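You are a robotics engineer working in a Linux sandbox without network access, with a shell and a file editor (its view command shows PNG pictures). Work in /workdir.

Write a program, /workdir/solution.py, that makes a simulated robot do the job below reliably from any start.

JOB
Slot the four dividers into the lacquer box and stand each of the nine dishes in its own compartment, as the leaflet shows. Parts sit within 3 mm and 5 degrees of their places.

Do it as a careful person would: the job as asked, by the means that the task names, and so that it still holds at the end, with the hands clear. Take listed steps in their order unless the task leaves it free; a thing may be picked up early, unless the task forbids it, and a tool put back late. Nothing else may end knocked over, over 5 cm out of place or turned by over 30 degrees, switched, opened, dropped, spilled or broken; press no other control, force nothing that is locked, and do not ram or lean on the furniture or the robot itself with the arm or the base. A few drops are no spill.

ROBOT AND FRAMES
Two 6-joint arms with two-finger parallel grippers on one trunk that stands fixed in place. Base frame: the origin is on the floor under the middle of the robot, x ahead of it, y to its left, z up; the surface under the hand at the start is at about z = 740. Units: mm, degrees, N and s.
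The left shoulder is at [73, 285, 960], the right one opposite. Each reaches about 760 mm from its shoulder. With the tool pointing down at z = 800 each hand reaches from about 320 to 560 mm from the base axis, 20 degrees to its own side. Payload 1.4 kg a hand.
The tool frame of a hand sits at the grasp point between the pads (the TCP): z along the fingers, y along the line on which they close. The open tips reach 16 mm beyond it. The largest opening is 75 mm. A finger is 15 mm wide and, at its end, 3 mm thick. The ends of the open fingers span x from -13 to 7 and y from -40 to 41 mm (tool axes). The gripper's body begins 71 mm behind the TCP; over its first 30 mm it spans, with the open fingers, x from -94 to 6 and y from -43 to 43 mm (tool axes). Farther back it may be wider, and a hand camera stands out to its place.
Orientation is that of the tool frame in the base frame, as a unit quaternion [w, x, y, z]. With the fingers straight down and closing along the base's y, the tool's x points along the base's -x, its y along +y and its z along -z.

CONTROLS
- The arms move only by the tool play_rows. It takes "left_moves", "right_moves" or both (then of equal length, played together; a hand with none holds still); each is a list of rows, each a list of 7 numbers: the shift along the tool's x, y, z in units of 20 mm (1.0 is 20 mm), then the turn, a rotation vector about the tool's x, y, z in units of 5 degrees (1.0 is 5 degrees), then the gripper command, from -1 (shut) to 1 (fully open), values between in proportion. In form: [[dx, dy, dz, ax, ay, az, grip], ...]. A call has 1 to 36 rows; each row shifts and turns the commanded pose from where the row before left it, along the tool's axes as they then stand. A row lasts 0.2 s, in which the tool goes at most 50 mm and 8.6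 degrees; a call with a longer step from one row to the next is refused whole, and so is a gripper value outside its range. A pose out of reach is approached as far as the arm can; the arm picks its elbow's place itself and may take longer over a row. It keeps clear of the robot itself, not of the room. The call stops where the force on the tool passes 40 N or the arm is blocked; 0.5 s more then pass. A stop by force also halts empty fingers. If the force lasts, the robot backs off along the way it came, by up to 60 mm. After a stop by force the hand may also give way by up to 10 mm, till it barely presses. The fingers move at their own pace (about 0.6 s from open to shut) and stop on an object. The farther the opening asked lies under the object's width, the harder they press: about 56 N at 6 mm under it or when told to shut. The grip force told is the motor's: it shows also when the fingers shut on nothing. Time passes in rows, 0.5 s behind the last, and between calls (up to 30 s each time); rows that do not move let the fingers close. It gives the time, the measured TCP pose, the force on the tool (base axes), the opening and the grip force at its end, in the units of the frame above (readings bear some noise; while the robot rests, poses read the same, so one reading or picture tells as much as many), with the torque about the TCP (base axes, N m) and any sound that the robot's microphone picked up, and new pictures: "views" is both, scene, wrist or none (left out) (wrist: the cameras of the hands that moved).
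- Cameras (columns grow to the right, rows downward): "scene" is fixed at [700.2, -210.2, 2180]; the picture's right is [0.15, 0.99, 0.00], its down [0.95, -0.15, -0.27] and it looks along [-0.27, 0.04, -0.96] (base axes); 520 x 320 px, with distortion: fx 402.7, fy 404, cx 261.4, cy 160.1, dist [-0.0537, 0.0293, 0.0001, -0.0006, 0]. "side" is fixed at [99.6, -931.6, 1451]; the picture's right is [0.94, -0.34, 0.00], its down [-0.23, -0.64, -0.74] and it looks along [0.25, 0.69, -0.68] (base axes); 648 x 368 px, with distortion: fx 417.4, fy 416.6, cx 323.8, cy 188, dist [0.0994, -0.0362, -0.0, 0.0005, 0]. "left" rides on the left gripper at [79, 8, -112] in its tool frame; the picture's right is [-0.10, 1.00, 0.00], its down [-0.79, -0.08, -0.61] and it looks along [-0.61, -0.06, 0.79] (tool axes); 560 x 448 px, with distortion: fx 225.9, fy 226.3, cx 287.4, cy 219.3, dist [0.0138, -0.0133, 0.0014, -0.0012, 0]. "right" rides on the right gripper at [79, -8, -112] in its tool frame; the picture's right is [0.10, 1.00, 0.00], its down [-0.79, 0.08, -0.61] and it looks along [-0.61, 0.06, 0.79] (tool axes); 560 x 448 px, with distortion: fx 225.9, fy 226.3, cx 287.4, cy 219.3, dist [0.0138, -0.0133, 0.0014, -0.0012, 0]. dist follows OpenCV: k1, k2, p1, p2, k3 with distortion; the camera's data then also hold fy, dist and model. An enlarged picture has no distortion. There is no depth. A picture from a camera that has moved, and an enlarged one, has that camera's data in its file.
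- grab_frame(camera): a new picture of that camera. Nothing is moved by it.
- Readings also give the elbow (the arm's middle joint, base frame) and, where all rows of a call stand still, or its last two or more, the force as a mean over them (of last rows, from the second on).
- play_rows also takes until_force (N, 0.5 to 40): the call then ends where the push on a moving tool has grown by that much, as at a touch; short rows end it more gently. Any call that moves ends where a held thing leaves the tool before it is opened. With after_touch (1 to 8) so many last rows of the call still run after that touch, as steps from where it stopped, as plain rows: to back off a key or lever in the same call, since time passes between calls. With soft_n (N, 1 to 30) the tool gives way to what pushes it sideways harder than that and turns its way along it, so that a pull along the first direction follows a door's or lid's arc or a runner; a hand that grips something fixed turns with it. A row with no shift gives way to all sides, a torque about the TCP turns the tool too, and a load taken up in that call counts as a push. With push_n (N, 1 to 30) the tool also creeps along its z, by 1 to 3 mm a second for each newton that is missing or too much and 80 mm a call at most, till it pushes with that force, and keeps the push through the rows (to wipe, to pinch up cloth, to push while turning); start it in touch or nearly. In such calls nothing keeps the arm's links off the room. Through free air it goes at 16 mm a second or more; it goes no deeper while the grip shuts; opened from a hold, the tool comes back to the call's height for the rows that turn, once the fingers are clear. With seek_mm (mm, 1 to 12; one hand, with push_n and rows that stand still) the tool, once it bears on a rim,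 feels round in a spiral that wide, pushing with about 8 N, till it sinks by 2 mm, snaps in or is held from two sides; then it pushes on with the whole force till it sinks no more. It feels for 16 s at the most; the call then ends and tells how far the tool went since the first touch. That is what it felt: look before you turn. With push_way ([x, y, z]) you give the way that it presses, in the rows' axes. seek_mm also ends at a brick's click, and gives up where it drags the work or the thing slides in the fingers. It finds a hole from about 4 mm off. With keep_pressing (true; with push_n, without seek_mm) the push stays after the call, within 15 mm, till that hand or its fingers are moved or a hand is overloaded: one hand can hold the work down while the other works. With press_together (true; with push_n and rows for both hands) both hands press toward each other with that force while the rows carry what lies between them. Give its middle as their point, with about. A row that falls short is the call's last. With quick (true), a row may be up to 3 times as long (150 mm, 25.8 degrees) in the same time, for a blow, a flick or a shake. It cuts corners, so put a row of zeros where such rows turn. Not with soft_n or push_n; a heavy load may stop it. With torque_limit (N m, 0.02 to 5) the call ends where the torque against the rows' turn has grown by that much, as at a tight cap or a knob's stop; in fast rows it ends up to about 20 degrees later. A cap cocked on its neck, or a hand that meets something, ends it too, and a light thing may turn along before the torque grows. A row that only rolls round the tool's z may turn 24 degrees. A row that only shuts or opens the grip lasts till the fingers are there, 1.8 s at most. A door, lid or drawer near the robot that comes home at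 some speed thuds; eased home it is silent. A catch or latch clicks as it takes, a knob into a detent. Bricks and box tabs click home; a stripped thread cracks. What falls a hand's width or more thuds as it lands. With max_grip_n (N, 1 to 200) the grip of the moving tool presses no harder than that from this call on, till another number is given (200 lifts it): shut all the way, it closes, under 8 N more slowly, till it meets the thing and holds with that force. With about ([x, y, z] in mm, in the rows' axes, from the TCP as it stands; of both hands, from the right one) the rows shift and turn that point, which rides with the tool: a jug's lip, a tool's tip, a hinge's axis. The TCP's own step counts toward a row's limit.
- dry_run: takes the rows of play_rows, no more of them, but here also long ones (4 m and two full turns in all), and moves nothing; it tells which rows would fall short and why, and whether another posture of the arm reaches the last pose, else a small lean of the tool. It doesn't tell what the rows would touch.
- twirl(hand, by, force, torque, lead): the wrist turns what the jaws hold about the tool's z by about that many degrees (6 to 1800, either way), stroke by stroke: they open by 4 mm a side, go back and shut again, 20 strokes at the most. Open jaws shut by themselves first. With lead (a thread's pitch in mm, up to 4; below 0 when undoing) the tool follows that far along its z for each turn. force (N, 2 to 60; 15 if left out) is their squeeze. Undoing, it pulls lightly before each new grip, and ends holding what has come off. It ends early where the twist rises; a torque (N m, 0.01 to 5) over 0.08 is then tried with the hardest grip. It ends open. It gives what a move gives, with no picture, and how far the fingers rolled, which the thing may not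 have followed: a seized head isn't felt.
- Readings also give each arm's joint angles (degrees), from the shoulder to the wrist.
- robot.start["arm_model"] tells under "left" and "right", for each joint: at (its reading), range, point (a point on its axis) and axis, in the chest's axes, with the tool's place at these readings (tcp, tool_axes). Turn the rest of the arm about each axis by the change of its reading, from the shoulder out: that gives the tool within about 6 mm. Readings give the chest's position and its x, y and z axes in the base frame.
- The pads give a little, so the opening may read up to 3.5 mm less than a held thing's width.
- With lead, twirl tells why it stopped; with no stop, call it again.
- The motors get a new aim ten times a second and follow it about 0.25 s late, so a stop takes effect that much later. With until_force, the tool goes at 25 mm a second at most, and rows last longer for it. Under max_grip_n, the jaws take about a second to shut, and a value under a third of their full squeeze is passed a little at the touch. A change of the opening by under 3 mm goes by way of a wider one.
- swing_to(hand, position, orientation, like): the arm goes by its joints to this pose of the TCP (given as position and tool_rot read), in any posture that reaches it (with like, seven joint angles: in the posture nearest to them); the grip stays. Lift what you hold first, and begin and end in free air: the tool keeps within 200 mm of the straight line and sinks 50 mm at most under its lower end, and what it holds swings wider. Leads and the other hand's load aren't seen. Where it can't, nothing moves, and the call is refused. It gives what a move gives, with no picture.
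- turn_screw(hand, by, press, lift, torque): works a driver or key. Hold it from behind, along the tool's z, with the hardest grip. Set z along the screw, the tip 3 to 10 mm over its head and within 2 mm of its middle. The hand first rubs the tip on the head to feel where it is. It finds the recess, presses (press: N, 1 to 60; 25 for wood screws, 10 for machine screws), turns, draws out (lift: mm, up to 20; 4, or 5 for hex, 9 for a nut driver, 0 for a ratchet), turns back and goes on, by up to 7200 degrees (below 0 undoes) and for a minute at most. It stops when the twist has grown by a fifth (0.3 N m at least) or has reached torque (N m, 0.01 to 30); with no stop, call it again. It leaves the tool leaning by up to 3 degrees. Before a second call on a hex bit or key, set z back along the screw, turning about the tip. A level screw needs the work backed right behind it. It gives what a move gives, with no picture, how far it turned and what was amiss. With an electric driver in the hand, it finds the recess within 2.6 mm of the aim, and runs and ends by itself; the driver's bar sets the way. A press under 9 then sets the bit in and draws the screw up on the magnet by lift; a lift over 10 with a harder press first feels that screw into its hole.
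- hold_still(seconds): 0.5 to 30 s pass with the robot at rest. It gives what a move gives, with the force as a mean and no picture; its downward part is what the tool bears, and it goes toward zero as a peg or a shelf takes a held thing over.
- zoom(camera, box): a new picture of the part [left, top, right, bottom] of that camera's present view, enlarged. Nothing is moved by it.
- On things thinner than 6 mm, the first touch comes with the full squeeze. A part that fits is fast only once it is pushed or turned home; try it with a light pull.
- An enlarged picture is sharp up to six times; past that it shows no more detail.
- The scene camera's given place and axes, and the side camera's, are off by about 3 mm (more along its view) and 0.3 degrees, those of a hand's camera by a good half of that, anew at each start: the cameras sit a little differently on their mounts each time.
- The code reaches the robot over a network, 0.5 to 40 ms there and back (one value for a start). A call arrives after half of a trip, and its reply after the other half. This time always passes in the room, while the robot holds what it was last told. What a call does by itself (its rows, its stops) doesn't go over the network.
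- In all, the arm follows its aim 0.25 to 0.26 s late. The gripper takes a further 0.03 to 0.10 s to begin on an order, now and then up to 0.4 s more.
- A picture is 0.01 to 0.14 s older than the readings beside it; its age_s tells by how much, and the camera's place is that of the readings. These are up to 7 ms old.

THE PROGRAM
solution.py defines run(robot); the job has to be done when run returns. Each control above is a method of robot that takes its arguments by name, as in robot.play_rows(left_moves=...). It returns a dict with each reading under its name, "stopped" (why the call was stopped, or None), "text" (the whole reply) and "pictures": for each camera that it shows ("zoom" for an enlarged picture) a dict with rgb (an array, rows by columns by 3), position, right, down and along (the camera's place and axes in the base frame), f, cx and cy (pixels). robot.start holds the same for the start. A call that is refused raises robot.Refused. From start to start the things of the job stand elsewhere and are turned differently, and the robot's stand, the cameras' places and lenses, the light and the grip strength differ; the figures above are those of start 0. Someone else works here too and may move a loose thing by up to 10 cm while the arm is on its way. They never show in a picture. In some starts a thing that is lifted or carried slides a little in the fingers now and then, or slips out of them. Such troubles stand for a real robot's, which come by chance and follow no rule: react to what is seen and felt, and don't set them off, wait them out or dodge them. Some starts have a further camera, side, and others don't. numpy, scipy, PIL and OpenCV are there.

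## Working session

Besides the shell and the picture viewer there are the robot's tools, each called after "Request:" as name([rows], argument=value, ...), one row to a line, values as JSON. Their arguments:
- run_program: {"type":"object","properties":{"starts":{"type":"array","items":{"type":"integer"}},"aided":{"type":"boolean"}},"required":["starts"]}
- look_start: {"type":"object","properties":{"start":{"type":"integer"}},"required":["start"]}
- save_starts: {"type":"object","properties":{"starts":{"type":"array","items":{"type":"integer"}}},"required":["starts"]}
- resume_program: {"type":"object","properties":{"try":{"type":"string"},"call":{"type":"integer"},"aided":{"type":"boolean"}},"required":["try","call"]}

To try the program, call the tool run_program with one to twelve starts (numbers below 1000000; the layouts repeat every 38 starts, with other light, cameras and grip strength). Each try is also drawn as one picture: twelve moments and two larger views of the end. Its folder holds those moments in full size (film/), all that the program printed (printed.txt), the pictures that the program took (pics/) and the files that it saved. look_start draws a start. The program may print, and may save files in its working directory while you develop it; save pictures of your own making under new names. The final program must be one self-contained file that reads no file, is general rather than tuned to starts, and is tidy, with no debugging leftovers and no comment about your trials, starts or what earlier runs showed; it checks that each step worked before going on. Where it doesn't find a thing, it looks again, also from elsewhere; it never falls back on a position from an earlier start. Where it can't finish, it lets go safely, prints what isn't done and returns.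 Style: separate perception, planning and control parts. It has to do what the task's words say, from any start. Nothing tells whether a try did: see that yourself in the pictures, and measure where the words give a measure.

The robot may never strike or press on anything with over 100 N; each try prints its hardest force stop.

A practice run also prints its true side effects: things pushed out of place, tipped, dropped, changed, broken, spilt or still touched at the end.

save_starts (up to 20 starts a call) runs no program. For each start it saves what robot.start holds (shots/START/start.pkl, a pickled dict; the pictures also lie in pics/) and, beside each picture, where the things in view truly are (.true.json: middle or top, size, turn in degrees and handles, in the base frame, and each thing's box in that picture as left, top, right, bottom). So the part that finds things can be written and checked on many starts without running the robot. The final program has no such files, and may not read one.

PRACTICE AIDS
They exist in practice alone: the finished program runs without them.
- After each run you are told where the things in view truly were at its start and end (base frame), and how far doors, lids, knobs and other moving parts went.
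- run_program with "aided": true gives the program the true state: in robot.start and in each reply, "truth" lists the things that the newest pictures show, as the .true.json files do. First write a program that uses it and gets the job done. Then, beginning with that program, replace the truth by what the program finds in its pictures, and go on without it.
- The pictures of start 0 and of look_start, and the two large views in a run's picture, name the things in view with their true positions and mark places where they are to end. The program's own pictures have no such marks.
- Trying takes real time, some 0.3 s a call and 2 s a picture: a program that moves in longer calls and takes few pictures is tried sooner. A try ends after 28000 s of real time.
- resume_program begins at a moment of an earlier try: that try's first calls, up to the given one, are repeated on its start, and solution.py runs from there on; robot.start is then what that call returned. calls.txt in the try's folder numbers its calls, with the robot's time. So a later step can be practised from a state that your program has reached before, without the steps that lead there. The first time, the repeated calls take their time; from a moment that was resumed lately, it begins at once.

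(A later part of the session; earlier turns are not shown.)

Request:
run_program(starts=[72], aided=true)

```text
start 72: the program ran to its end; ended at 651 s after 418 calls; force stops 0; side effects: none; picture: runs/033_start72/film.png
truly, at the start (base frame, mm): lacquer box middle [506.0, -43.0, 755.0], turned 97.0 degrees; plain divider middle [515.0, 260.0, 755.0], turned 0.0 degrees; black divider middle [515.0, 310.0, 755.0], turned 0.0 degrees; plain divider middle [515.0, 160.0, 755.0], turned 0.0 degrees; black divider middle [515.0, 210.0, 755.0], turned 0.0 degrees; black bean dish middle [501.0, -520.0, 760.0], turned 141.0 degrees; egg roll dish middle [615.0, -296.0, 764.0], turned -40.0 degrees; kelp roll dish middle [520.0, -376.0, 764.0], turned 115.0 degrees; fish cake dish middle [753.0, -517.0, 760.0], turned -84.0 degrees; prawn dish middle [330.0, -236.0, 762.0], turned -156.0 degrees; chestnut dish middle [716.0, -403.0, 760.0], turned 166.0 degrees; lotus root dish middle [362.0, -489.0, 760.0], turned 17.0 degrees; salmon roe dish middle [515.0, -243.0, 764.0], turned 169.0 degrees; carrot dish middle [330.0, -367.0, 762.0], turned 117.0 degrees; divider tray middle [515.0, 235.0, 746.0], turned -90.0 degrees; serving tray middle [515.0, -325.0, 746.0], turned -90.0 degrees
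truly, at the end (base frame, mm): lacquer box middle [506.0, -43.0, 755.0], turned 97.0 degrees; plain divider middle [515.0, 260.0, 755.0], turned 0.0 degrees; black divider middle [515.0, 310.0, 755.0], turned 0.0 degrees; plain divider middle [515.0, 160.0, 755.0], turned 0.0 degrees; black divider middle [515.0, 210.0, 755.0], turned 0.0 degrees; black bean dish middle [673.0, -545.0, 760.0], turned 126.0 degrees; egg roll dish middle [615.0, -296.0, 764.0], turned -40.0 degrees; kelp roll dish middle [520.0, -376.0, 764.0], turned 115.0 degrees; fish cake dish middle [753.0, -517.0, 760.0], turned -84.0 degrees; prawn dish middle [330.0, -236.0, 762.0], turned -156.0 degrees; chestnut dish middle [716.0, -403.0, 760.0], turned 166.0 degrees; lotus root dish middle [362.0, -489.0, 760.0], turned 17.0 degrees; salmon roe dish middle [515.0, -243.0, 764.0], turned 169.0 degrees; carrot dish middle [330.0, -367.0, 762.0], turned 117.0 degrees; serving tray middle [515.0, -325.0, 746.0], turned -90.0 degrees
```

```bash
cd /workdir; grep "OUT\|RESULT\|TROUBLE\|Error" runs/033_start72/printed.txt | sed 's/array//g;s/np.float64//' | cut -c1-260
```

```text
RESULT #26 68 35 -2 30 (([ 1.17, -0.27,  8.83, -0.07, -1.13]), ([-1.7,  0. ,  6.6]), (20.1)) [29.2, 0.0, 0.0, 0.0] [626.0, -528.0, 760.0] [626.0, -528.0, 760.0]
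RESULT #32 70 37 -2 30 (([ 2.72,  0.13, 10.57,  0.18, -0.48]), ([-2. ,  0.5,  5.1]), (20.3)) [37.6, 0.0, 0.0, 0.0] [626.0, -528.0, 760.0] [626.0, -528.0, 760.0]
RESULT #38 70 34 -2 30 (([ 3.81, -0.51, 15.17, -0.04, -1.18]), ([-4.7,  1.1,  6.6]), (20.3)) [37.6, 0.0, 0.0, 0.0] [626.0, -528.0, 760.0] [626.0, -528.0, 760.0]
RESULT #44 70 39 -2 30 (([ 0.96, -0.21,  9.41,  0.14, -0.82]), ([-1.7,  0.3,  6.1]), (20.3)) [38.2, 0.8, 0.8, 0.8] [626.0, -528.0, 760.0] [626.0, -528.0, 760.0]
RESULT #50 70 37 2 30 (([ 2.3 , -1.44, 11.76, -0.01, -0.82]), ([-3.7,  2.3,  6.5]), (20.7)) [38.8, 0.0, 0.0, 0.0] [626.0, -528.0, 760.0] [626.0, -528.0, 760.0]
RESULT #56 70 37 4 30 (([ 1.97,  0.22, 12.72,  0.02, -1.23]), ([-1.9,  0.2,  8.2]), (20.7)) [38.4, 0.0, 0.0, 0.0] [626.0, -528.0, 760.0] [626.0, -528.0, 760.0]
RESULT #62 68 35 4 30 (([ 0.58, -0.38,  7.25, -0.11, -0.62]), ([-2.6,  1.2,  3.8]), (19.7)) [32.8, 0.0, 0.0, 0.0] [626.0, -528.0, 760.0] [626.0, -529.0, 760.0]
RESULT #68 66 33 6 30 (([ 1.09, -1.03,  5.22,  0.1 , -1.17]), ([-0.5,  1.2,  0.7]), (19.4)) [38.4, 0.0, 0.0, 0.0] [626.0, -529.0, 760.0] [643.0, -535.0, 760.0]
RESULT #74 68 35 6 30 (([ 1.51,  0.46,  9.39, -0.01, -1.33]), ([-1.4,  0.8,  3.8]), (20.1)) [38.2, 0.0, 0.0, 0.0] [643.0, -535.0, 760.0] [643.0, -535.0, 760.0]
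RESULT #80 66 33 8 30 (([ 0.82, -1.58,  5.44, -0.08, -1.19]), ([-0.1, -0.3,  2.3]), (19.5)) [37.8, 0.0, 0.0, 0.0] [643.0, -535.0, 760.0] [660.0, -541.0, 760.0]
RESULT #85 56 26 9 30 (([-0.62,  1.3 ,  1.3 , -0.1 ,  0.19]), ([ 5.1, -1.4, -2. ]), (37.2)) [47.6, 47.6, 47.6, 47.6] [660.0, -541.0, 760.0] [658.0, -539.0, 760.0]
RESULT #89 56 26 12 30 (([-0.1 , -1.58,  0.6 ,  0.07,  0.77]), ([-0.7,  0.4, -1. ]), (37.9)) [32.4, 0.0, 0.0, 0.0] [658.0, -539.0, 760.0] [673.0, -545.0, 760.0]
```

```bash
cd /workdir; ls; wc -l src/*.py; cat src/p0_base.py
```

```text
dev
pics
runs
shots
solution.py
src
start0
  166 src/p0_base.py
  162 src/p1_edges.py
  134 src/p2_shapes.py
  258 src/p3_survey.py
  402 src/p4_plan.py
  202 src/p5_arm.py
  543 src/p6_job.py
 1867 total
"""Fill the New Year box: four dividers into their slots, then nine dishes into their compartments.

The fixed camera gives the layout of the table. The hand cameras give the true pose of the hand, the box and
the held part, by fitting the known shapes to edges in the picture, and every fine move is closed over them.
Lengths are in mm, angles in degrees, poses are 4 x 4 matrices.
"""
import itertools
from dataclasses import dataclass, field, replace
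from functools import partial

import cv2
import numpy as np
from scipy.optimize import least_squares
from scipy.sparse.csgraph import dijkstra
from scipy.spatial.transform import Rotation

# ======================================================================================================
# The parts, the robot and plain geometry
# ======================================================================================================

TABLE_Z, TRAY_Z = 740.0, 744.0
WORK_AREA = ((60, -720), (980, 620))

# The box's frame lies in the middle of its underside, with x toward the back row.
BOX_OUTER, BOX_INNER, BOX_LINER = 122.55, 119.2, 115.7
BOX_TOP, BOX_FLOOR = 30.0, 7.0
SLOT_AT, SLOT_HALF = 39.5, 2.8

# A divider's frame lies in the middle of its lower edge, with x along it.
BAR_HALF, BAR_SIDE, BAR_TOP = 118.5, 2.5, 23.0
NOTCH_MOUTH = 4.9
BAR_CLIP = ((78, -7, 0), (100, 7, 9))       # the tray holds each end in such a clip

# A dish's frame lies in the middle of its foot.
DISH_RADIUS, DISH_MOUTH, DISH_RIM, DISH_TOP = 25.7, 22.7, 35.5, 40.0
DISH_HIP, DISH_FOOT = (24.3, 7.7), (19.0, 0.2)      # radius and height of the wall's lower edge and of the foot ring
DISH_MIDDLE = np.array([0.0, 0.0, 26.0])            # where the pads take it
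DISH_WEIGHT = 0.8
FALLEN = 8.0                                        # tilted by more than this, it does not stand on its foot

# The leaflet's frame lies in the middle of its lower edge, with x toward its back.
LEAFLET_HALF, LEAFLET_LENGTH, LEAFLET_LEAN = 210.0, 297.0, 27.0

# The arm: first axis, shoulder offset, upper arm, forearm (with its crank), wrist link and wrist centre to TCP.
ARM_ROOT = {"left": np.array([60.0, 300.0, 960.0]), "right": np.array([60.0, -300.0, 960.0])}
SHOULDER, UPPER_ARM, FOREARM, CRANK, WRIST = 20.0, 264.0, 252.24, 13.76, 74.0
WRIST_TO_TCP = np.array([44.0, 0.0, 166.33])
JOINT_MIN = np.array([-148.0, -88.0, CRANK, -88.0, -88.0, -118.0])
JOINT_MAX = np.array([148.0, 118.0, 175.0, 88.0, 88.0, 118.0])
TOOL_DOWN = np.diag([-1.0, 1.0, -1.0])
FULL_OPENING = 75.0
HAND_CAMERA = np.array([82.0, 0.0, -116.0])
ARM_PLATE = ((-65, -420, 833), (166, 420, 893))     # the arms stand on it; the robot keeps 9 mm clear of it

# A finger in sections, from its tip up: z, least x and thickness. Its edge toward the camera is straight.
FINGER = np.array([[16, -6, 3], [0, -22, 6], [-20, -45, 12], [-45, -95, 21], [-57, -95, 24]], float)
FINGER_FRONT = 6.5

X, Y, Z = np.eye(3)
inv = np.linalg.inv


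def turn(vector):
    """Rotation matrices from rotation vectors."""
    return Rotation.from_rotvec(np.array(vector, float), degrees=True).as_matrix()


def turn_of(matrix):
    """The rotation vector of a rotation or a pose."""
    return Rotation.from_matrix(np.array(matrix[..., :3, :3])).as_rotvec(degrees=True)


def pose(position=(0, 0, 0), rotation=np.eye(3)):
    position = np.asarray(position, float)
    result = np.zeros(np.broadcast_shapes(position.shape[:-1], rotation.shape[:-2]) + (4, 4))
    result[..., :3, :3], result[..., :3, 3], result[..., 3, 3] = rotation, position, 1.0
    return result


def level_pose(position, yaw):
    return pose(position, turn(Z * yaw))


def nudge(step):
    """The pose for a small shift and turn, given as six numbers."""
    return pose(step[:3], turn(step[3:6]))


def raised(frame, height):
    return pose(Z * height) @ frame


def apply(frame, points):
    return np.asarray(points, float) @ frame[:3, :3].T + frame[:3, 3]


def wrap(angle, period=360.0):
    return (angle + period / 2) % period - period / 2


def bearing(vector):
    return np.degrees(np.arctan2(vector[1], vector[0]))


def yaw_of(frame):
    return bearing(frame[:3, 0])


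def tilt_of(frame):
    return np.degrees(np.arccos(np.clip(frame[2, 2], -1, 1)))


def distance(first, second):
    return np.linalg.norm((first - second)[:3, 3])


def upright(dish):
    """The pose of a dish if it were set upright about its middle."""
    return pose(apply(dish, DISH_MIDDLE) - DISH_MIDDLE)


def unit(vectors):
    return vectors / (np.linalg.norm(vectors, axis=-1, keepdims=True) + 1e-12)


def circle(count):
    angles = np.arange(count) * 2 * np.pi / count
    return np.stack([np.cos(angles), np.sin(angles), 0 * angles], -1)


def forward(side, joints):
    """The tool's pose for the joints: swing, shoulder, elbow, wrist pitch, wrist side, roll."""
    swing, shoulder, elbow, pitch, sideways, roll = joints
    links = np.radians([shoulder, shoulder + elbow - CRANK, shoulder + elbow + pitch])
    lengths = np.array([UPPER_ARM, FOREARM, WRIST])
    plane, nod, tip, spin = turn([Z * swing, Y * (shoulder + elbow + pitch - 180), X * sideways, Z * roll])
    wrist = ARM_ROOT[side] + plane @ [SHOULDER + lengths @ np.sin(links), 0, lengths @ np.cos(links)]
    rotation = plane @ nod @ tip @ spin @ TOOL_DOWN
    return pose(wrist + rotation @ WRIST_TO_TCP, rotation)


def inverse(side, tool):
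    """The joints for one or many tool poses; NaN where the arm is too short."""
    wrist = tool[..., :3, 3] - tool[..., :3, :3] @ WRIST_TO_TCP - ARM_ROOT[side]
    swing = np.arctan2(wrist[..., 1], wrist[..., 0])
    hand = turn(-np.degrees(swing)[..., None] * Z) @ tool[..., :3, :3] @ TOOL_DOWN
    nod = np.arctan2(hand[..., 0, 2], hand[..., 2, 2])
    sideways = -np.arcsin(np.clip(hand[..., 1, 2], -1, 1))
    roll = np.arctan2(hand[..., 1, 0], hand[..., 1, 1])
    out = np.hypot(wrist[..., 0], wrist[..., 1]) - SHOULDER + WRIST * np.sin(nod)
    up = wrist[..., 2] + WRIST * np.cos(nod)
    cosine = (out ** 2 + up ** 2 - UPPER_ARM ** 2 - FOREARM ** 2) / (2 * UPPER_ARM * FOREARM)
    bend = np.arccos(np.where(np.abs(cosine) <= 1, cosine, np.nan))
    shoulder = np.arctan2(out, up) - np.arctan2(FOREARM * np.sin(bend), UPPER_ARM + FOREARM * np.cos(bend))
    elbow = bend + np.radians(CRANK)
    return np.degrees(np.stack([swing, shoulder, elbow, nod - shoulder - elbow + np.pi, sideways, roll], -1))


def twist(start, end):
    """The shift and the turn, in base axes, that lead from one pose to another."""
    return np.concatenate([end[:3, 3] - start[:3, 3], turn_of(end[:3, :3] @ start[:3, :3].T)])


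def joint_jacobian(place, joints):
    here = place(joints)
    return np.stack([twist(here, place(joints + 0.01 * axis)) for axis in np.eye(6)], 1) / 0.01
```

```bash
cd /workdir; cat src/p4_plan.py
```

```text
# ======================================================================================================
# Planning: what goes where, how to hold it, and by which way
# ======================================================================================================

# The leaflet's steps, in the box's frame: plain dividers across, black ones over them, then the dishes row by row.
SLOTS = ([("plain", level_pose((x, 0, BOX_FLOOR), 90)) for x in (SLOT_AT, -SLOT_AT)]
         + [("black", level_pose((0, y, BOX_FLOOR), 0)) for y in (-SLOT_AT, SLOT_AT)])
ROWS = (("black bean", "egg roll", "kelp roll"), ("fish cake", "prawn", "chestnut"),
        ("lotus root", "salmon roe", "carrot"))
CELLS = {name: pose((2 * SLOT_AT * (1 - row), 2 * SLOT_AT * (1 - column), BOX_FLOOR))
         for row, names in enumerate(ROWS) for column, name in enumerate(names)}

PARKED = {"left": np.array([55.0, -10, 115, 75, 0, 0]), "right": np.array([-100.0, -10, 115, 75, 0, 0])}
# Views of the box for calibration: ahead of its middle, aside, above the table, turned, and least lean.
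CALIBRATION_VIEWS = ((-20, 0, 165, 0, 5), (0, 20, 140, 50, 5), (0, -20, 130, -50, 5), (-10, 0, 90, 0, -5),
                     (50, 0, 90, 0, 30), (-30, 50, 85, 30, 0), (-30, -50, 85, -30, 0), (-70, 0, 90, 0, 15))
# Views of a single dish: how far beyond it the fingers hang, and how the hand is turned.
CLOSE_VIEWS = ((0, 0), (20, 50), (20, -50), (60, 85), (60, -85), (100, 85), (100, -85), (-50, 0), (-100, 0), (-160, 0), (-220, 0))
HALF_TURN = level_pose((0, 0, 0), 180)
BAR_OPENING, BAR_RELEASE, DISH_OPENING = 26.0, 14.0, 63.0
BAR_SLOPE = 3.0                 # a divider goes in with the end under the camera lower by this angle


def title(name):
    return f"{name} {'dish' if name in CELLS else 'divider'}"


@dataclass
class Layout:
    """Where the things are believed to be."""
    box: np.ndarray = None
    leaflet: np.ndarray = None
    racked: list = field(default_factory=list)      # loose dividers, as (kind, pose)
    filled: list = field(default_factory=list)      # dividers that are in, as (kind, pose in the box's frame)
    dishes: dict = field(default_factory=dict)
    placed: set = field(default_factory=set)        # dishes that were seen to stand in their places
    spots: list = field(default_factory=list)       # where a dish could stand, if nothing else does

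    def in_box(self, points, margin=0.0):
        return np.abs(apply(inv(self.box), points)[..., :2]).max(-1) < BOX_OUTER + margin

    def has_room(self, name, place):
        return all(distance(upright(frame), place) > 58 for other, frame in self.dishes.items() if other != name)

    def rests(self, name, near, cells=True):
        """Free places where this dish can be put down for a while, the nearest first."""
        places = [spot for spot in self.spots if not self.in_box(spot[:3, 3], DISH_RADIUS + 10)]
        places += [self.box @ cell for other, cell in CELLS.items() if other != name and cells]
        return sorted(filter(partial(self.has_room, name), places), key=partial(distance, near))

    def beside(self, bar):
        """A place on the tray between the clips of this divider and the next ones, on the side with more room."""
        return max((bar @ pose(side * 25 * Y) for side in (-1, 1)),
                   key=lambda place: min((distance(place, other) for _, other in self.racked), default=0))

    def solids(self, model, without=None):
        """What is in an arm's way."""
        wall = ((BOX_LINER, -BOX_OUTER, 0), (BOX_OUTER, BOX_OUTER, BOX_TOP))
        bar = ((-BAR_HALF, -BAR_SIDE, 0), (BAR_HALF, BAR_SIDE, BAR_TOP))
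        solids = [Solid(np.eye(4), (-2000, -2000, 0), (2000, 2000, TABLE_Z - 2)), Solid(model.base, *ARM_PLATE, 9)]
        if self.box is not None:
            solids += [Solid(self.box @ level_pose((0, 0, 0), 90 * quarter), *wall) for quarter in range(4)]
            solids += [Solid(self.box @ frame, *bar) for _, frame in self.filled]
        for _, frame in self.racked:
            solids += [Solid(frame, *bar), Solid(frame, *BAR_CLIP), Solid(frame @ HALF_TURN, *BAR_CLIP)]
        solids += [Solid(frame, (0, 0, 0), (0, 0, DISH_TOP), DISH_RADIUS)
                   for name, frame in self.dishes.items() if name != without]
        if self.leaflet is not None:
            sheet = self.leaflet @ pose(rotation=turn(Y * LEAFLET_LEAN))
            solids.append(Solid(sheet, (-3, -LEAFLET_HALF - 3, 0), (15, LEAFLET_HALF + 3, LEAFLET_LENGTH + 10)))
        return solids


@dataclass
class Solid:
    """A cuboid between two corners, widened sideways by a radius."""
    frame: np.ndarray
    low: tuple
    high: tuple
    radius: float = 0.0

    def distance(self, points):
        local = (points - self.frame[:3, 3]) @ self.frame[:3, :3]
        x, y, up = np.moveaxis(np.maximum(self.low - local, local - self.high), -1, 0)
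        out = np.hypot(np.maximum(x, 0), np.maximum(y, 0)) + np.minimum(np.maximum(x, y), 0) - self.radius
        return np.hypot(np.maximum(out, 0), np.maximum(up, 0)) + np.minimum(np.maximum(out, up), 0)


@dataclass
class Grasp:
    tool: np.ndarray        # the tool's pose in the part's frame
    cost: float
    firm: bool = True       # good for a long way and for an exact end


@dataclass
class Station:
    """How a hand stands at one end of a move."""
    spin: np.ndarray        # how the grasp is turned on the part, as a pose
    way: np.ndarray         # the shift by which it comes and leaves


@dataclass
class Move:
    side: str
    grasp: Grasp
    pick: Station
    cost: float
    stopover: np.ndarray = None     # where a dish is put down to be taken anew


@dataclass
class Load:
    """The part in the hand."""
    name: str               # a dish's name or a divider's kind
    pose: np.ndarray        # in the tool's frame
    grasp: Grasp
    stopover: np.ndarray = None
    setbacks: int = 0

    def corners(self, tool):
        return apply(tool @ self.pose, DISH_HULL if self.name in CELLS else BAR_HULL)

    def balls(self):
        balls = DISH_BALLS if self.name in CELLS else BAR_BALLS
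        return np.column_stack([apply(self.pose, balls[:, :3]), balls[:, 3]])


def hand_pose(point, yaw=0.0, lean=0.0, bank=0.0, pad=(0, 0, 0)):
    """The tool's pose that brings the place pad on the fingers to point. A positive lean lowers the camera."""
    rotation = turn(Z * yaw) @ turn(X * bank) @ turn(-Y * lean) @ TOOL_DOWN
    return pose(point - rotation @ np.asarray(pad, float), rotation)


def hand_balls(side, opening):
    """The hand as balls (x, y, z, radius) in the tool's frame, a small margin included."""
    balls = [(*HAND_CAMERA + Y * (8 if side == "left" else -8), 16), (55, 0, -117, 12), (28, 0, -117, 12),
             (-44, -20, -72, 36), (-44, 20, -72, 36), (-44, 0, -120, 38), (-44, 0, -166, 42)]
    balls += [(x, y, z, 5) for x in (-94, -44, 6) for y in (-43, 0, 43) for z in (-62, -100)]
    for z in (16, 8, 0, -10, -20, -32, -45, -57):
        back, thickness = (np.interp(-z, -FINGER[:, 0], FINGER[:, k]) for k in (1, 2))
        balls += [(x, sign * (opening / 2 + y), z, 1.5 - z / 25) for sign in (-1, 1)
                  for x, y in ((back, 0), (back, thickness), ((back + FINGER_FRONT) / 2, thickness),
                               (FINGER_FRONT, thickness), (FINGER_FRONT, 0))]
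    return np.array(balls, float)


# A divider is given room for its far end to sag on the way.
BAR_BALLS = np.array([(x, 0, min(3, -4 - x / 8), 5) for x in np.linspace(-BAR_HALF, BAR_HALF, 25)])
DISH_BALLS = np.array([(*point, 6) for height in (6, 31) for point in circle(12) * 20 + height * Z])


def clearance(tools, balls, solids):
    """The least gap between the balls and the solids, for each tool pose."""
    centres = np.einsum("nij,bj->nbi", tools[:, :3, :3], balls[:, :3]) + tools[:, None, :3, 3]
    gaps = np.full(len(tools), 50.0)
    for solid in solids:
        near = solid.distance(tools[:, :3, 3]) < 230
        gaps[near] = np.minimum(gaps[near], (solid.distance(centres[near]) - balls[:, 3]).min(1))
    return gaps


def strain(model, tools):
    """How awkward the postures for these poses are; infinite for those that the arm cannot hold steadily."""
    joints = model.joints(tools)
    _, _, elbow, pitch, sideways, roll = np.moveaxis(np.abs(joints), -1, 0)
    excess = np.stack([(model.least_elbow + 32 - elbow) / 14, (elbow - 135) / 15, (pitch - 78) / 6, sideways / 35, (roll - 90) / 20])
    possible = (joints > JOINT_MIN + 2).all(-1) & (joints < JOINT_MAX - 2).all(-1) & (elbow > model.least_elbow)
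    unlucky = sum(4 * np.exp(-(((joints - posture) / 15) ** 2).sum(-1)) for posture in model.setbacks)
    return np.where(possible, (np.maximum(excess, 0) ** 2).sum(0) + unlucky, np.inf)


def screened(model, tools, points):
    """Whether the arms' plate is in the way, or nearly, when the hand's camera looks from these poses at these points."""
    cameras = tools[..., :3, :3] @ HAND_CAMERA + tools[..., :3, 3]
    return Solid(model.base, *ARM_PLATE).distance(np.linspace(cameras, points, 12)).min(0) < 8


def stations(model, place, grasps, spins, ways, balls, solids, spin_costs=0.0):
    """For each grasp, the cost of holding a part at this place, and the best way to stand there."""
    tools = place @ spins @ np.array([grasp.tool for grasp in grasps])[:, None]

    def add_cost(cost, shift, weight):
        open_ = np.isfinite(cost)
        if open_.any():
            cost[open_] += weight * strain(model, pose(shift) @ tools[open_])
            open_ = np.isfinite(cost)
            gaps = clearance(pose(shift) @ tools[open_], balls, solids)
            cost[open_] += np.where(gaps < 0, np.inf, 2 * weight * np.exp(-np.abs(gaps) / 4))
        return cost

    there = add_cost(np.zeros(tools.shape[:2]) + spin_costs, np.zeros(3), 1.0)
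    costs, chosen = np.full(len(grasps), np.inf), [None] * len(grasps)
    for rank, way in enumerate(ways):
        total = np.where(np.isinf(costs)[:, None], there + 3 * rank, np.inf)
        total = add_cost(add_cost(total, way, 0.2), way / 2, 0.1)
        left = tools[np.isfinite(total)]
        total[np.isfinite(total)] += np.where(screened(model, pose(way) @ left, left[:, :3, 3]), np.inf, 0)
        for index in np.flatnonzero(np.isfinite(total).any(1)):
            costs[index], chosen[index] = total[index].min(), Station(spins[total[index].argmin()], way)
    return costs, chosen


def viewpoint(model, layout, point, yaw, least_lean):
    """An easy and clear pose for looking down from about this point, or None."""
    tools = np.array([hand_pose(point, yaw, lean) for lean in sorted(range(least_lean, 50, 5), key=abs)])
    easy = (strain(model, tools) < 2) & (clearance(tools, hand_balls(model.side, FULL_OPENING), layout.solids(model)) > 18)
    return tools[easy.argmax()] if easy.any() else None


def calibration_views(model, layout):
    """Poses for looking at the box, each chosen with the model as it has been learnt by then."""
    frame = level_pose(layout.box[:3, 3], bearing(layout.box[:3, 3] - ARM_ROOT[model.side]))
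    tools = (viewpoint(model, layout, apply(frame, (ahead, aside, height)), yaw_of(frame) + yaw, least_lean)
             for ahead, aside, height, yaw, least_lean in CALIBRATION_VIEWS)
    return (tool for tool in tools if tool is not None)


def lookouts(model, layout):
    """Poses from which the hand's camera covers the table as far as the arm reaches."""
    root, outward = ARM_ROOT[model.side], np.sign(ARM_ROOT[model.side][1])
    tools = [viewpoint(model, layout, apply(level_pose(root, outward * yaw), (reach, 0, -30)), outward * yaw, 0)
             for yaw, reach in ((25, 320), (-15, 300), (-55, 360), (-50, 480), (-15, 470), (20, 470))]
    return [tool for tool in tools if tool is not None]


def close_views(models, layout, point):
    """Hands and poses from which a camera sees this point from near by, past the arms' plate."""
    views = []
    for side in sorted(models, key=lambda side: abs(np.linalg.norm(point - ARM_ROOT[side]) - 430)):
        frame = level_pose(point, bearing(point - ARM_ROOT[side]))
        for ahead, yaw in CLOSE_VIEWS:
            tool = viewpoint(models[side], layout, apply(frame, (ahead, 0, 85)), yaw_of(frame) + yaw, -10)
            if tool is not None and not screened(models[side], pose(-20 * X) @ tool, point - 20 * X):
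                views.append((side, tool))
    return views


def side_views(model, layout, bar):
    """Poses from which the camera sees this divider whole and from the side, where its height shows."""
    inward = np.copysign(1, (inv(bar) @ layout.box)[1, 3])
    tools = [viewpoint(model, layout, apply(bar, (along, inward * aside, height)), yaw_of(bar) - inward * yaw, -10)
             for along, aside, height, yaw in ((-10, 80, 90, 20), (-10, -70, 90, -20), (-30, 85, 80, 0),
                                               (-30, -75, 80, 0), (-50, 50, 80, 0))]
    return [tool for tool in tools if tool is not None]


def showing_pose(grasp):
    """The tool's pose for a divider over its slot, so far inward that its end is seen against the box's floor."""
    camera_beyond_end = -BAR_HALF - apply(grasp.tool, HAND_CAMERA)[0]
    return pose(X * np.clip(16 - 0.45 * camera_beyond_end, 0, 22)) @ grasp.tool


def entry_pose(depth, gap, aside, slope, swing):
    """A divider on its way in, in its slot's frame: its low corner is depth under the rim and gap from the wall."""
    return pose((gap - BOX_INNER, aside, BOX_TOP - BOX_FLOOR - depth), turn((0, -slope, swing))) @ pose(X * BAR_HALF)


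def between_pads(part, height):
    """A part's pose in the tool's frame once the pads have closed on it at this height and set it straight."""
    up = unit(part[:3, 2] * [1, 0, 1])
    return pose(apply(part, Z * height) * [1, 0, 1] - up * height, np.column_stack([np.cross(Y, up), Y, up]))


# How a divider stands in its slot's frame when one end or both have stayed on the rim.
HIGH_STANDS = [pose(Z * height, turn(Y * slope)) for height, slope in ((12, 5.6), (12, -5.6), (23, 0))]

# A divider is held near one end, so that the camera looks straight down on that end and its slot.
BAR_GRASPS = [Grasp(hand_pose((-offset, 0, height), lean=lean, pad=8 * Z),
                    ((lean + 5) / 22) ** 2 + ((offset - 55) / 25) ** 2 + (height - 17) / 4)
              for lean in range(-15, 46, 5) for offset in (55, 62, 69, 78, 90, 106) for height in (17, 22)]

# A dish is held across its middle. Fingertips alone draw a far one nearer, and a banked hand reaches under the plate.
DISH_GRASPS = ([Grasp(hand_pose(height * Z, lean=lean, pad=8 * Z), (lean / 28) ** 2 + (height - 26) / 4)
                for lean in range(-25, 51, 5) for height in (26, 31)]
               + [Grasp(hand_pose((-short, 0, height), lean=lean, pad=(3, 0, 16)), cost + (short + 5) ** 2 / 12, False)
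                  for lean, height, cost in ((50, 26, 7), (56, 26, 8), (59, 28, 9), (62, 30, 10), (64, 32, 12), (66, 33, 18))
                  for short in range(-5, 17, 3)]
               + [Grasp(hand_pose(height * Z, lean=lean, bank=bank, pad=8 * Z), (bank / 8) ** 2 + height / 8, False)
                  for lean in (-40, -30, -20) for bank in (-20, 0, 20) for height in (28, 35)])
BAR_WAYS = (58 * Z, 58 * Z - 12 * X)
DISH_WAYS = (50 * Z, 50 * Z - 12 * X, 36 * Z + 36 * X)


def bar_stations(model, layout, place, grasps, opening):
    return stations(model, place, grasps, np.array([np.eye(4), HALF_TURN]), BAR_WAYS,
                    hand_balls(model.side, opening), layout.solids(model))


def plan_bar(models, layout, index, slot):
    """The best way to take one of the standing dividers for this slot, or None."""
    moves, bar = [], layout.racked[index][1]
    afterwards = replace(layout, racked=layout.racked[:index] + layout.racked[index + 1:])
    for side, model in models.items():
        pick_costs, picks = bar_stations(model, layout, bar, BAR_GRASPS, BAR_OPENING)
        costs = 0.5 * pick_costs + bar_stations(model, afterwards, layout.box @ slot, BAR_GRASPS, BAR_RELEASE)[0]
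        moves += [Move(side, grasp, pick, grasp.cost + cost)
                  for grasp, pick, cost in zip(BAR_GRASPS, picks, costs) if np.isfinite(cost)]
    return min(moves, key=lambda move: move.cost, default=None)


def dish_stations(model, layout, name, dish, grasps, rolls=(0,)):
    """The pads may take a dish from any side. A fallen one may stay somewhat askew, since it then tips onto its foot."""
    fallen, balls = tilt_of(dish) > FALLEN, hand_balls(model.side, DISH_OPENING)
    yaws, rolls, skews = np.array(list(itertools.product(range(-180, 180, 10), rolls, range(-26, 27, 13) if fallen else (0,)))).T
    turns = (dish[:3, :3] if fallen else np.eye(3)) @ turn(np.outer(yaws, Z)) @ turn(np.outer(rolls + skews, Y))
    costs = (skews / 13) ** 2
    if fallen:
        balls = np.concatenate([balls, hand_balls(model.side, 2 * DISH_RADIUS + 2)])
        camera_heights = np.array([grasp.tool[:3, :3] @ HAND_CAMERA for grasp in grasps]) @ turns[:, 2].T
        costs = costs + (np.maximum(60 - camera_heights, 0) / 20) ** 2
    return stations(model, upright(dish), grasps, pose(DISH_MIDDLE, turns) @ pose(-DISH_MIDDLE), DISH_WAYS,
                    balls, layout.solids(model, name), costs)


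def plan_rest(model, layout, load, places):
    """The first of these places where the hand can put its load down, turned to suit the hand, and the way there."""
    for place in places:
        if load.name in CELLS:
            place = upright(place)
            (put,) = dish_stations(model, layout, load.name, place, [load.grasp])[1]
        else:
            (put,) = bar_stations(model, layout, place, [load.grasp], BAR_RELEASE)[1]
        if put:
            return place @ put.spin, put.way
    return None


def plan_dish(models, layout, name, rests=()):
    """The first of the cheapest moves that bring a dish to its compartment, by way of these resting places, or None."""
    places = [layout.dishes[name], layout.box @ CELLS[name], *rests]
    if not layout.has_room(name, places[1]):
        return None
    holding = np.array([grasp.cost for grasp in DISH_GRASPS])
    loose = np.array([not grasp.firm for grasp in DISH_GRASPS])
    points = np.array([place[:3, 3] for place in places])
    lengths = np.linalg.norm(points[:, None] - points, axis=-1)[..., None]
    effort = 5 + holding + lengths * np.where(loose, 0.04, 0.002) + 15 * (layout.in_box(points)[:, None] & loose)
    effort[:, 1] += holding
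    sides, steps, picks = list(models), [], []
    for side in sides:
        costs, chosen = zip(*(dish_stations(models[side], layout, name, place, DISH_GRASPS) for place in places))
        steps.append(0.6 * np.array(costs)[:, None] + costs + effort)
        picks.append(chosen[0])
    steps = np.stack(steps, 2)
    totals, onward = dijkstra(steps.min((2, 3)).T, indices=1, return_predecessors=True)
    if onward[0] < 0:
        return None
    hand, index = np.unravel_index(steps[0, onward[0]].argmin(), steps.shape[2:])
    return Move(sides[hand], DISH_GRASPS[index], picks[hand][index], totals[0], places[onward[0]] if onward[0] > 1 else None)


def plan_turning(models, layout, name):
    """For a fallen dish that cannot be righted as it lies: a move that lays it on its side within easy reach, or None."""
    moves = []
    for side, model in models.items():
        pick_costs, picks = dish_stations(model, layout, name, layout.dishes[name], DISH_GRASPS, rolls=(-90, 90))
        for rest in layout.rests(name, pose(ARM_ROOT[side] + 340 * X))[:4]:
            costs = pick_costs + dish_stations(model, layout, name, rest, DISH_GRASPS)[0]
            moves += [Move(side, grasp, pick, grasp.cost + cost, rest)
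                      for grasp, pick, cost in zip(DISH_GRASPS, picks, costs) if np.isfinite(cost)]
    return min(moves, key=lambda move: move.cost, default=None)


def glide(model, start, end, arch=0.0, held=None, pace=1.0):
    """Postures from one to another, one a row. The tool's height changes evenly, and a held part keeps its tilt."""
    first, last = model.tool(start), model.tool(end)
    rows = max(np.abs(end - start).max() / 4, np.linalg.norm((last - first)[:3, 3]) / 25, arch / 8) / pace
    shares = np.sin(np.linspace(0, np.pi / 2, int(rows + np.sqrt(rows)) + 3)[1:]) ** 2
    path = start + np.outer(shares, end - start)
    if rows * pace < 3:
        return path
    for joints, share in zip(path[:-1], shares):
        tool, righting = model.tool(joints), np.zeros(3)
        rise = first[2, 3] + share * (last - first)[2, 3] + arch * np.sin(np.pi * share) ** 0.6 - tool[2, 3]
        if held is not None:
            up = unit(((first + share * (last - first)) @ held)[:3, 2])
            righting = np.degrees(np.cross((tool @ held)[:3, 2], up))
        free = [1, 3, 4, 5]
        joints[free] += np.linalg.solve(joint_jacobian(model.tool, joints)[2:, free], [rise, *righting])
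    return np.clip(path, JOINT_MIN + 1, JOINT_MAX - 1)


def route(model, start, end, balls, solids, held=None):
    """The plainest path between two postures that keeps clear, or None."""
    def gaps(path):
        return clearance(np.array([model.tool(joints) for joints in path]), balls, solids)

    needed = min(3.0, gaps([start, end]).min() - 1)
    for arch in (0, 15, 35, 70):
        path = glide(model, start, end, arch, held)
        if gaps(path).min() >= needed:
            return path
    for share, (shoulder, elbow) in itertools.product((0.5, 0.0, 1.0), ((15, 100), (10, 85), (25, 75))):
        via = start + share * (end - start)
        via[1:4] = shoulder, elbow, min(via[1:4].sum() - shoulder - elbow, 86)
        path = np.concatenate([glide(model, start, via, 0, held), glide(model, via, end, 0, held)])
        if gaps(path).min() >= needed:
            return path
    return None
```

```bash
cd /workdir; cat src/p5_arm.py
```

```text
# ======================================================================================================
# Control: one arm
# ======================================================================================================

class Trouble(Exception):
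    """A step did not work out."""


def enlarged(robot, camera, corner, size):
    return View(robot.zoom(camera=camera, box=[int(edge) for edge in (*corner, *(corner + size))])["pictures"]["zoom"])


class ArmModel:
    """Where the tool truly is at given joint readings: joint offsets, and small shifts of root and tool."""

    DOUBT = np.array([2.0] * 6 + [10.0] * 3 + [1.5] * 3 + [0.3] * 3)
    NOISE = np.array([1.0] * 3 + [0.25] * 3)

    def __init__(self, side):
        self.side = side
        self.setbacks = []      # postures in which the present step went wrong; the next try takes others
        self.forget()

    def forget(self):
        self.errors, self.sightings = np.zeros(len(self.DOUBT)), []
        self.base = np.eye(4)       # where the robot stands by this arm's readings, in the fixed camera's terms

    def tool(self, joints, errors=None):
        errors = self.errors if errors is None else errors
        return pose(errors[6:9]) @ forward(self.side, joints + errors[:6]) @ nudge(errors[9:])

    def joints(self, tool):
        return inverse(self.side, pose(-self.errors[6:9]) @ tool @ inv(nudge(self.errors[9:]))) - self.errors[:6]

    @property
    def least_elbow(self):
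        """Where the hand hangs farther in than it is read, the arm stretches to make up for it and is straight sooner."""
        return np.clip(25 + 3 * self.errors[1:4].sum(), 24, 44)

    def reaches(self, tool):
        joints = self.joints(tool)
        return np.all((joints > JOINT_MIN) & (joints < JOINT_MAX + 1)) and joints[2] > self.least_elbow - 4

    def within_reach(self, tool):
        """The pose, drawn a little toward the shoulder if the arm would be too straight there."""
        tools = pose(np.outer(range(5), unit((ARM_ROOT[self.side] - tool[:3, 3]) * [1, 1, 0]))) @ tool
        return tools[np.argmax(self.joints(tools)[:, 2] > self.least_elbow)]

    def learn(self, joints, tool):
        def misfit(errors):
            return np.concatenate([twist(self.tool(at, errors), seen) / self.NOISE for at, seen in self.sightings]
                                  + [errors / self.DOUBT])

        self.sightings.append((joints, tool))
        self.errors = least_squares(misfit, self.errors, loss="soft_l1", f_scale=2.0, max_nfev=8).x
        self.base = pose(np.mean([(seen - forward(self.side, at))[:3, 3] for at, seen in self.sightings], 0) * [1, 1, 0])


class Arm:
    """Moves one arm by its joints, leaning on each by its friction, and takes its hand's pictures."""

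    FRICTION = np.array([0.39, 0.57, 0.48, 0.44, 0.53, 0.44])    # how far a moving joint trails its command,
    REACH_FRICTION = np.array([0, 0.85, 0, 0, 0, 0]) / 1000      # and how much farther for each mm of reach
    SCATTER = np.array([0.05, 0.13, 0.28, 0.12, 0.09, 0.09])     # how far it may still land from its aim
    STIFFNESS = np.array([1400.0] * 3 + [175.0] * 3)             # N mm for each degree
    JOINT_SETS = np.array(list(itertools.product((False, True), repeat=6))[1:])

    def __init__(self, robot, side):
        self.robot, self.side, self.model = robot, side, ArmModel(side)
        self.opening, self.mount = FULL_OPENING, None
        self.weight, self.droop = 0.0, np.zeros(6)
        self._read(robot.start)
        self.command = forward(side, self.joints)

    def _read(self, reply):
        """Keep a reply's readings. The joints are sharpened with the pose that is read beside them."""
        sign = -1 if self.side == "left" else 1
        told = np.delete(reply[f"{self.side}_joint angles"], 2)
        joints = (told - [0, 0, 0, 0, 90, 0]) * [sign, 1, 1, 1, -sign, -sign]
        rotation = Rotation.from_quat(np.roll(reply[f"{self.side}_tool_rot"], -1)).as_matrix()
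        weights = 0.04 / np.array([0.2] * 3 + [0.08] * 3)
        jacobian = joint_jacobian(lambda at: forward(self.side, at), joints) * weights[:, None]
        misfit = twist(forward(self.side, joints), pose(reply[f"{self.side}_position"], rotation)) * weights
        self.joints = joints + np.linalg.solve(jacobian.T @ jacobian + np.eye(6), jacobian.T @ misfit)
        self.width, self.force = reply[f"{self.side}_gripper_width"], np.array(reply[f"{self.side}_wrist_force"])

    @property
    def tool(self):
        return self.model.tool(self.joints)

    def take_stock(self):
        """Swing up a little in free air. This fixes the commanded pose, from which all rows count."""
        joints = np.clip(self.joints - [0, 2, 0, -2, 0, 0], JOINT_MIN + [1, 1, 12, 1, 1, 1], JOINT_MAX - 2)
        goal = forward(self.side, joints)
        self._read(self.robot.swing_to(hand=self.side, position=goal[:3, 3].tolist(),
                                       orientation=np.roll(Rotation.from_matrix(goal[:3, :3]).as_quat(), 1).tolist()))
        self.command = goal

    def _rows_to(self, joints):
        goal = forward(self.side, np.clip(joints, JOINT_MIN + [1, 1, 4, 0.3, 1, 0.3], JOINT_MAX - 0.3))
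        step = inv(self.command) @ goal
        count = int(max(np.linalg.norm(step[:3, 3]) / 48, np.linalg.norm(turn_of(step)) / 8.2)) + 1
        spin, grip = turn_of(step) / count, float(np.clip(2 * self.opening / FULL_OPENING - 1, -1, 1))
        self.command = goal
        return [(turn(-spin * k) @ step[:3, 3] / count / 20).tolist() + (spin / 5).tolist() + [grip]
                for k in range(count)]

    def _play(self, rows, **options):
        for first in range(0, len(rows), 36):
            reply = self.robot.play_rows(**{f"{self.side}_moves": rows[first:first + 36]}, **options)
            self._read(reply)
            short = [text for name, text in reply.items() if name.startswith(f"{self.side} hand out of reach")]
            if reply["stopped"] or short:
                self.command = forward(self.side, self.joints)
                raise Trouble(f"the {self.side} arm was stopped: {reply['stopped'] or short[0]}")

    def _order(self, joints, leaning=0.0):
        """The command under which the joints come to this posture, leaning this way on their friction."""
        place = partial(forward, self.side)
        reach = np.hypot(*(place(joints)[:3, 3] - ARM_ROOT[self.side])[:2])
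        bearing = self.weight * np.degrees(joint_jacobian(place, joints)[2]) / self.STIFFNESS
        return joints + self.droop + bearing + leaning * (self.FRICTION + reach * self.REACH_FRICTION)

    def follow(self, path):
        """Pass through postures, one a row, then wait and take the lean off the joints so that they stay."""
        rows, aim, leaning = [], self.joints, np.zeros(6)
        for joints in path:
            leaning, aim = np.clip(leaning + (joints - aim) / 0.03, -1, 1), joints
            rows += self._rows_to(self._order(aim, leaning))
        self._play(rows + [row for share in (1, 1, 0) for row in self._rows_to(self._order(aim, share * leaning))])

    def sweep(self, path):
        """Follow a path through free air. What each joint then falls short of its aim tells of its droop."""
        moving = np.abs(path[-1] - self.joints) > 1
        self.follow(path)
        self.droop += 0.15 * np.clip(path[-1] - self.joints, -0.7, 0.7) * moving

    def miss(self, goal, focus):
        """How far a frame that rides on the tool is from where the goal would put it, in that frame's axes."""
        return twist(np.eye(4), inv(goal @ focus) @ self.tool @ focus)

    def posture(self, goal, focus, slack, joint_sets=JOINT_SETS):
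        """Joints that bring the focus to the goal. Rough joints stay still where smoother ones can make up for them."""
        if not self.model.reaches(goal):
            raise Trouble(f"the {self.side} arm cannot reach there")
        ideal, undo = self.model.joints(goal), inv(goal @ focus)
        jacobian = joint_jacobian(lambda at: undo @ self.model.tool(at) @ focus, ideal) / np.array(slack)[:, None]
        choices = []
        for moving in joint_sets:
            off = np.where(moving, 0, self.joints - ideal)
            off[moving] = np.linalg.lstsq(jacobian[:, moving], -jacobian @ off, rcond=None)[0]
            left = np.abs(jacobian @ off)
            choices.append(((left.max() > 0.7, left @ left + ((jacobian * self.SCATTER * moving) ** 2).sum()), off))
        return ideal + min(choices, key=lambda choice: choice[0])[1]

    def step(self, goal, focus=np.eye(4), slack=(1, 1, 1, 0.5, 0.5, 0.5), pace=0.5):
        self.follow(glide(self.model, self.joints, self.posture(goal, focus, slack), pace=pace))

    def feel_along(self, goals, focus, slack):
        """Pass through nearby poses in touch with something. The elbow, the roughest joint, takes no part."""
        self.follow([self.posture(goal, focus, slack, [np.arange(6) != 2]) for goal in goals])

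    def settle(self, goal, focus, slack, tries=5):
        """Step toward the goal until the readings put the focus within its slack."""
        for _ in range(tries):
            if np.all(np.abs(self.miss(goal, focus)) <= slack):
                break
            self.step(goal, focus, slack)

    def align(self, sight, focus, slack, looks=3):
        """Settle on the goal that sight() gives from a new picture, until a picture shows the focus there."""
        for _ in range(looks):
            goal = sight()
            if np.all(np.abs(self.miss(goal, focus)) <= slack):
                break
            self.settle(goal, focus, 0.75 * np.array(slack), tries=4)
        return goal

    def grip(self, opening, **limit):
        self.opening = opening
        self._play([row for _ in range(3) for row in self._rows_to(self._order(self.joints))], **limit)

    def look(self):
        """A picture from the hand's camera, placed by the arm's model, with the gripper blanked out."""
        view = View(self.robot.grab_frame(camera=self.side)["pictures"][self.side])
        if self.mount is None:
            fit = fit_shape(view, partial(finger_outline, opening=self.opening), self.tool, (2, 2, 2, 0.2, 0.2, 0.2), view.pose)
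            if not fit.holds(0.7):
                raise Trouble(f"the {self.side} hand's camera does not show the fingers")
            self.mount = inv(fit.pose) @ view.pose
        view.pose = self.tool @ self.mount
        view.hidden = view.covered([apply(self.model.base, PLATE_HULL), *gripper_solids(self.tool, self.width + 1)], 2)
        return view

    def look_closer(self, view, points):
        """The part of a view from the present posture that shows these points, enlarged."""
        pixels = view.project(points)
        size = view.size * np.clip(((np.ptp(pixels, axis=0) + 12) / view.size).max(), 1 / 6, 1)
        close = enlarged(self.robot, self.side, np.clip((pixels.max(0) + pixels.min(0) - size) / 2, 0, view.size - size), size)
        close.pose = view.pose @ inv(view.given) @ close.given
        close.hidden = close.covered(gripper_solids(self.tool, self.width + 1), 6)
        return close
```

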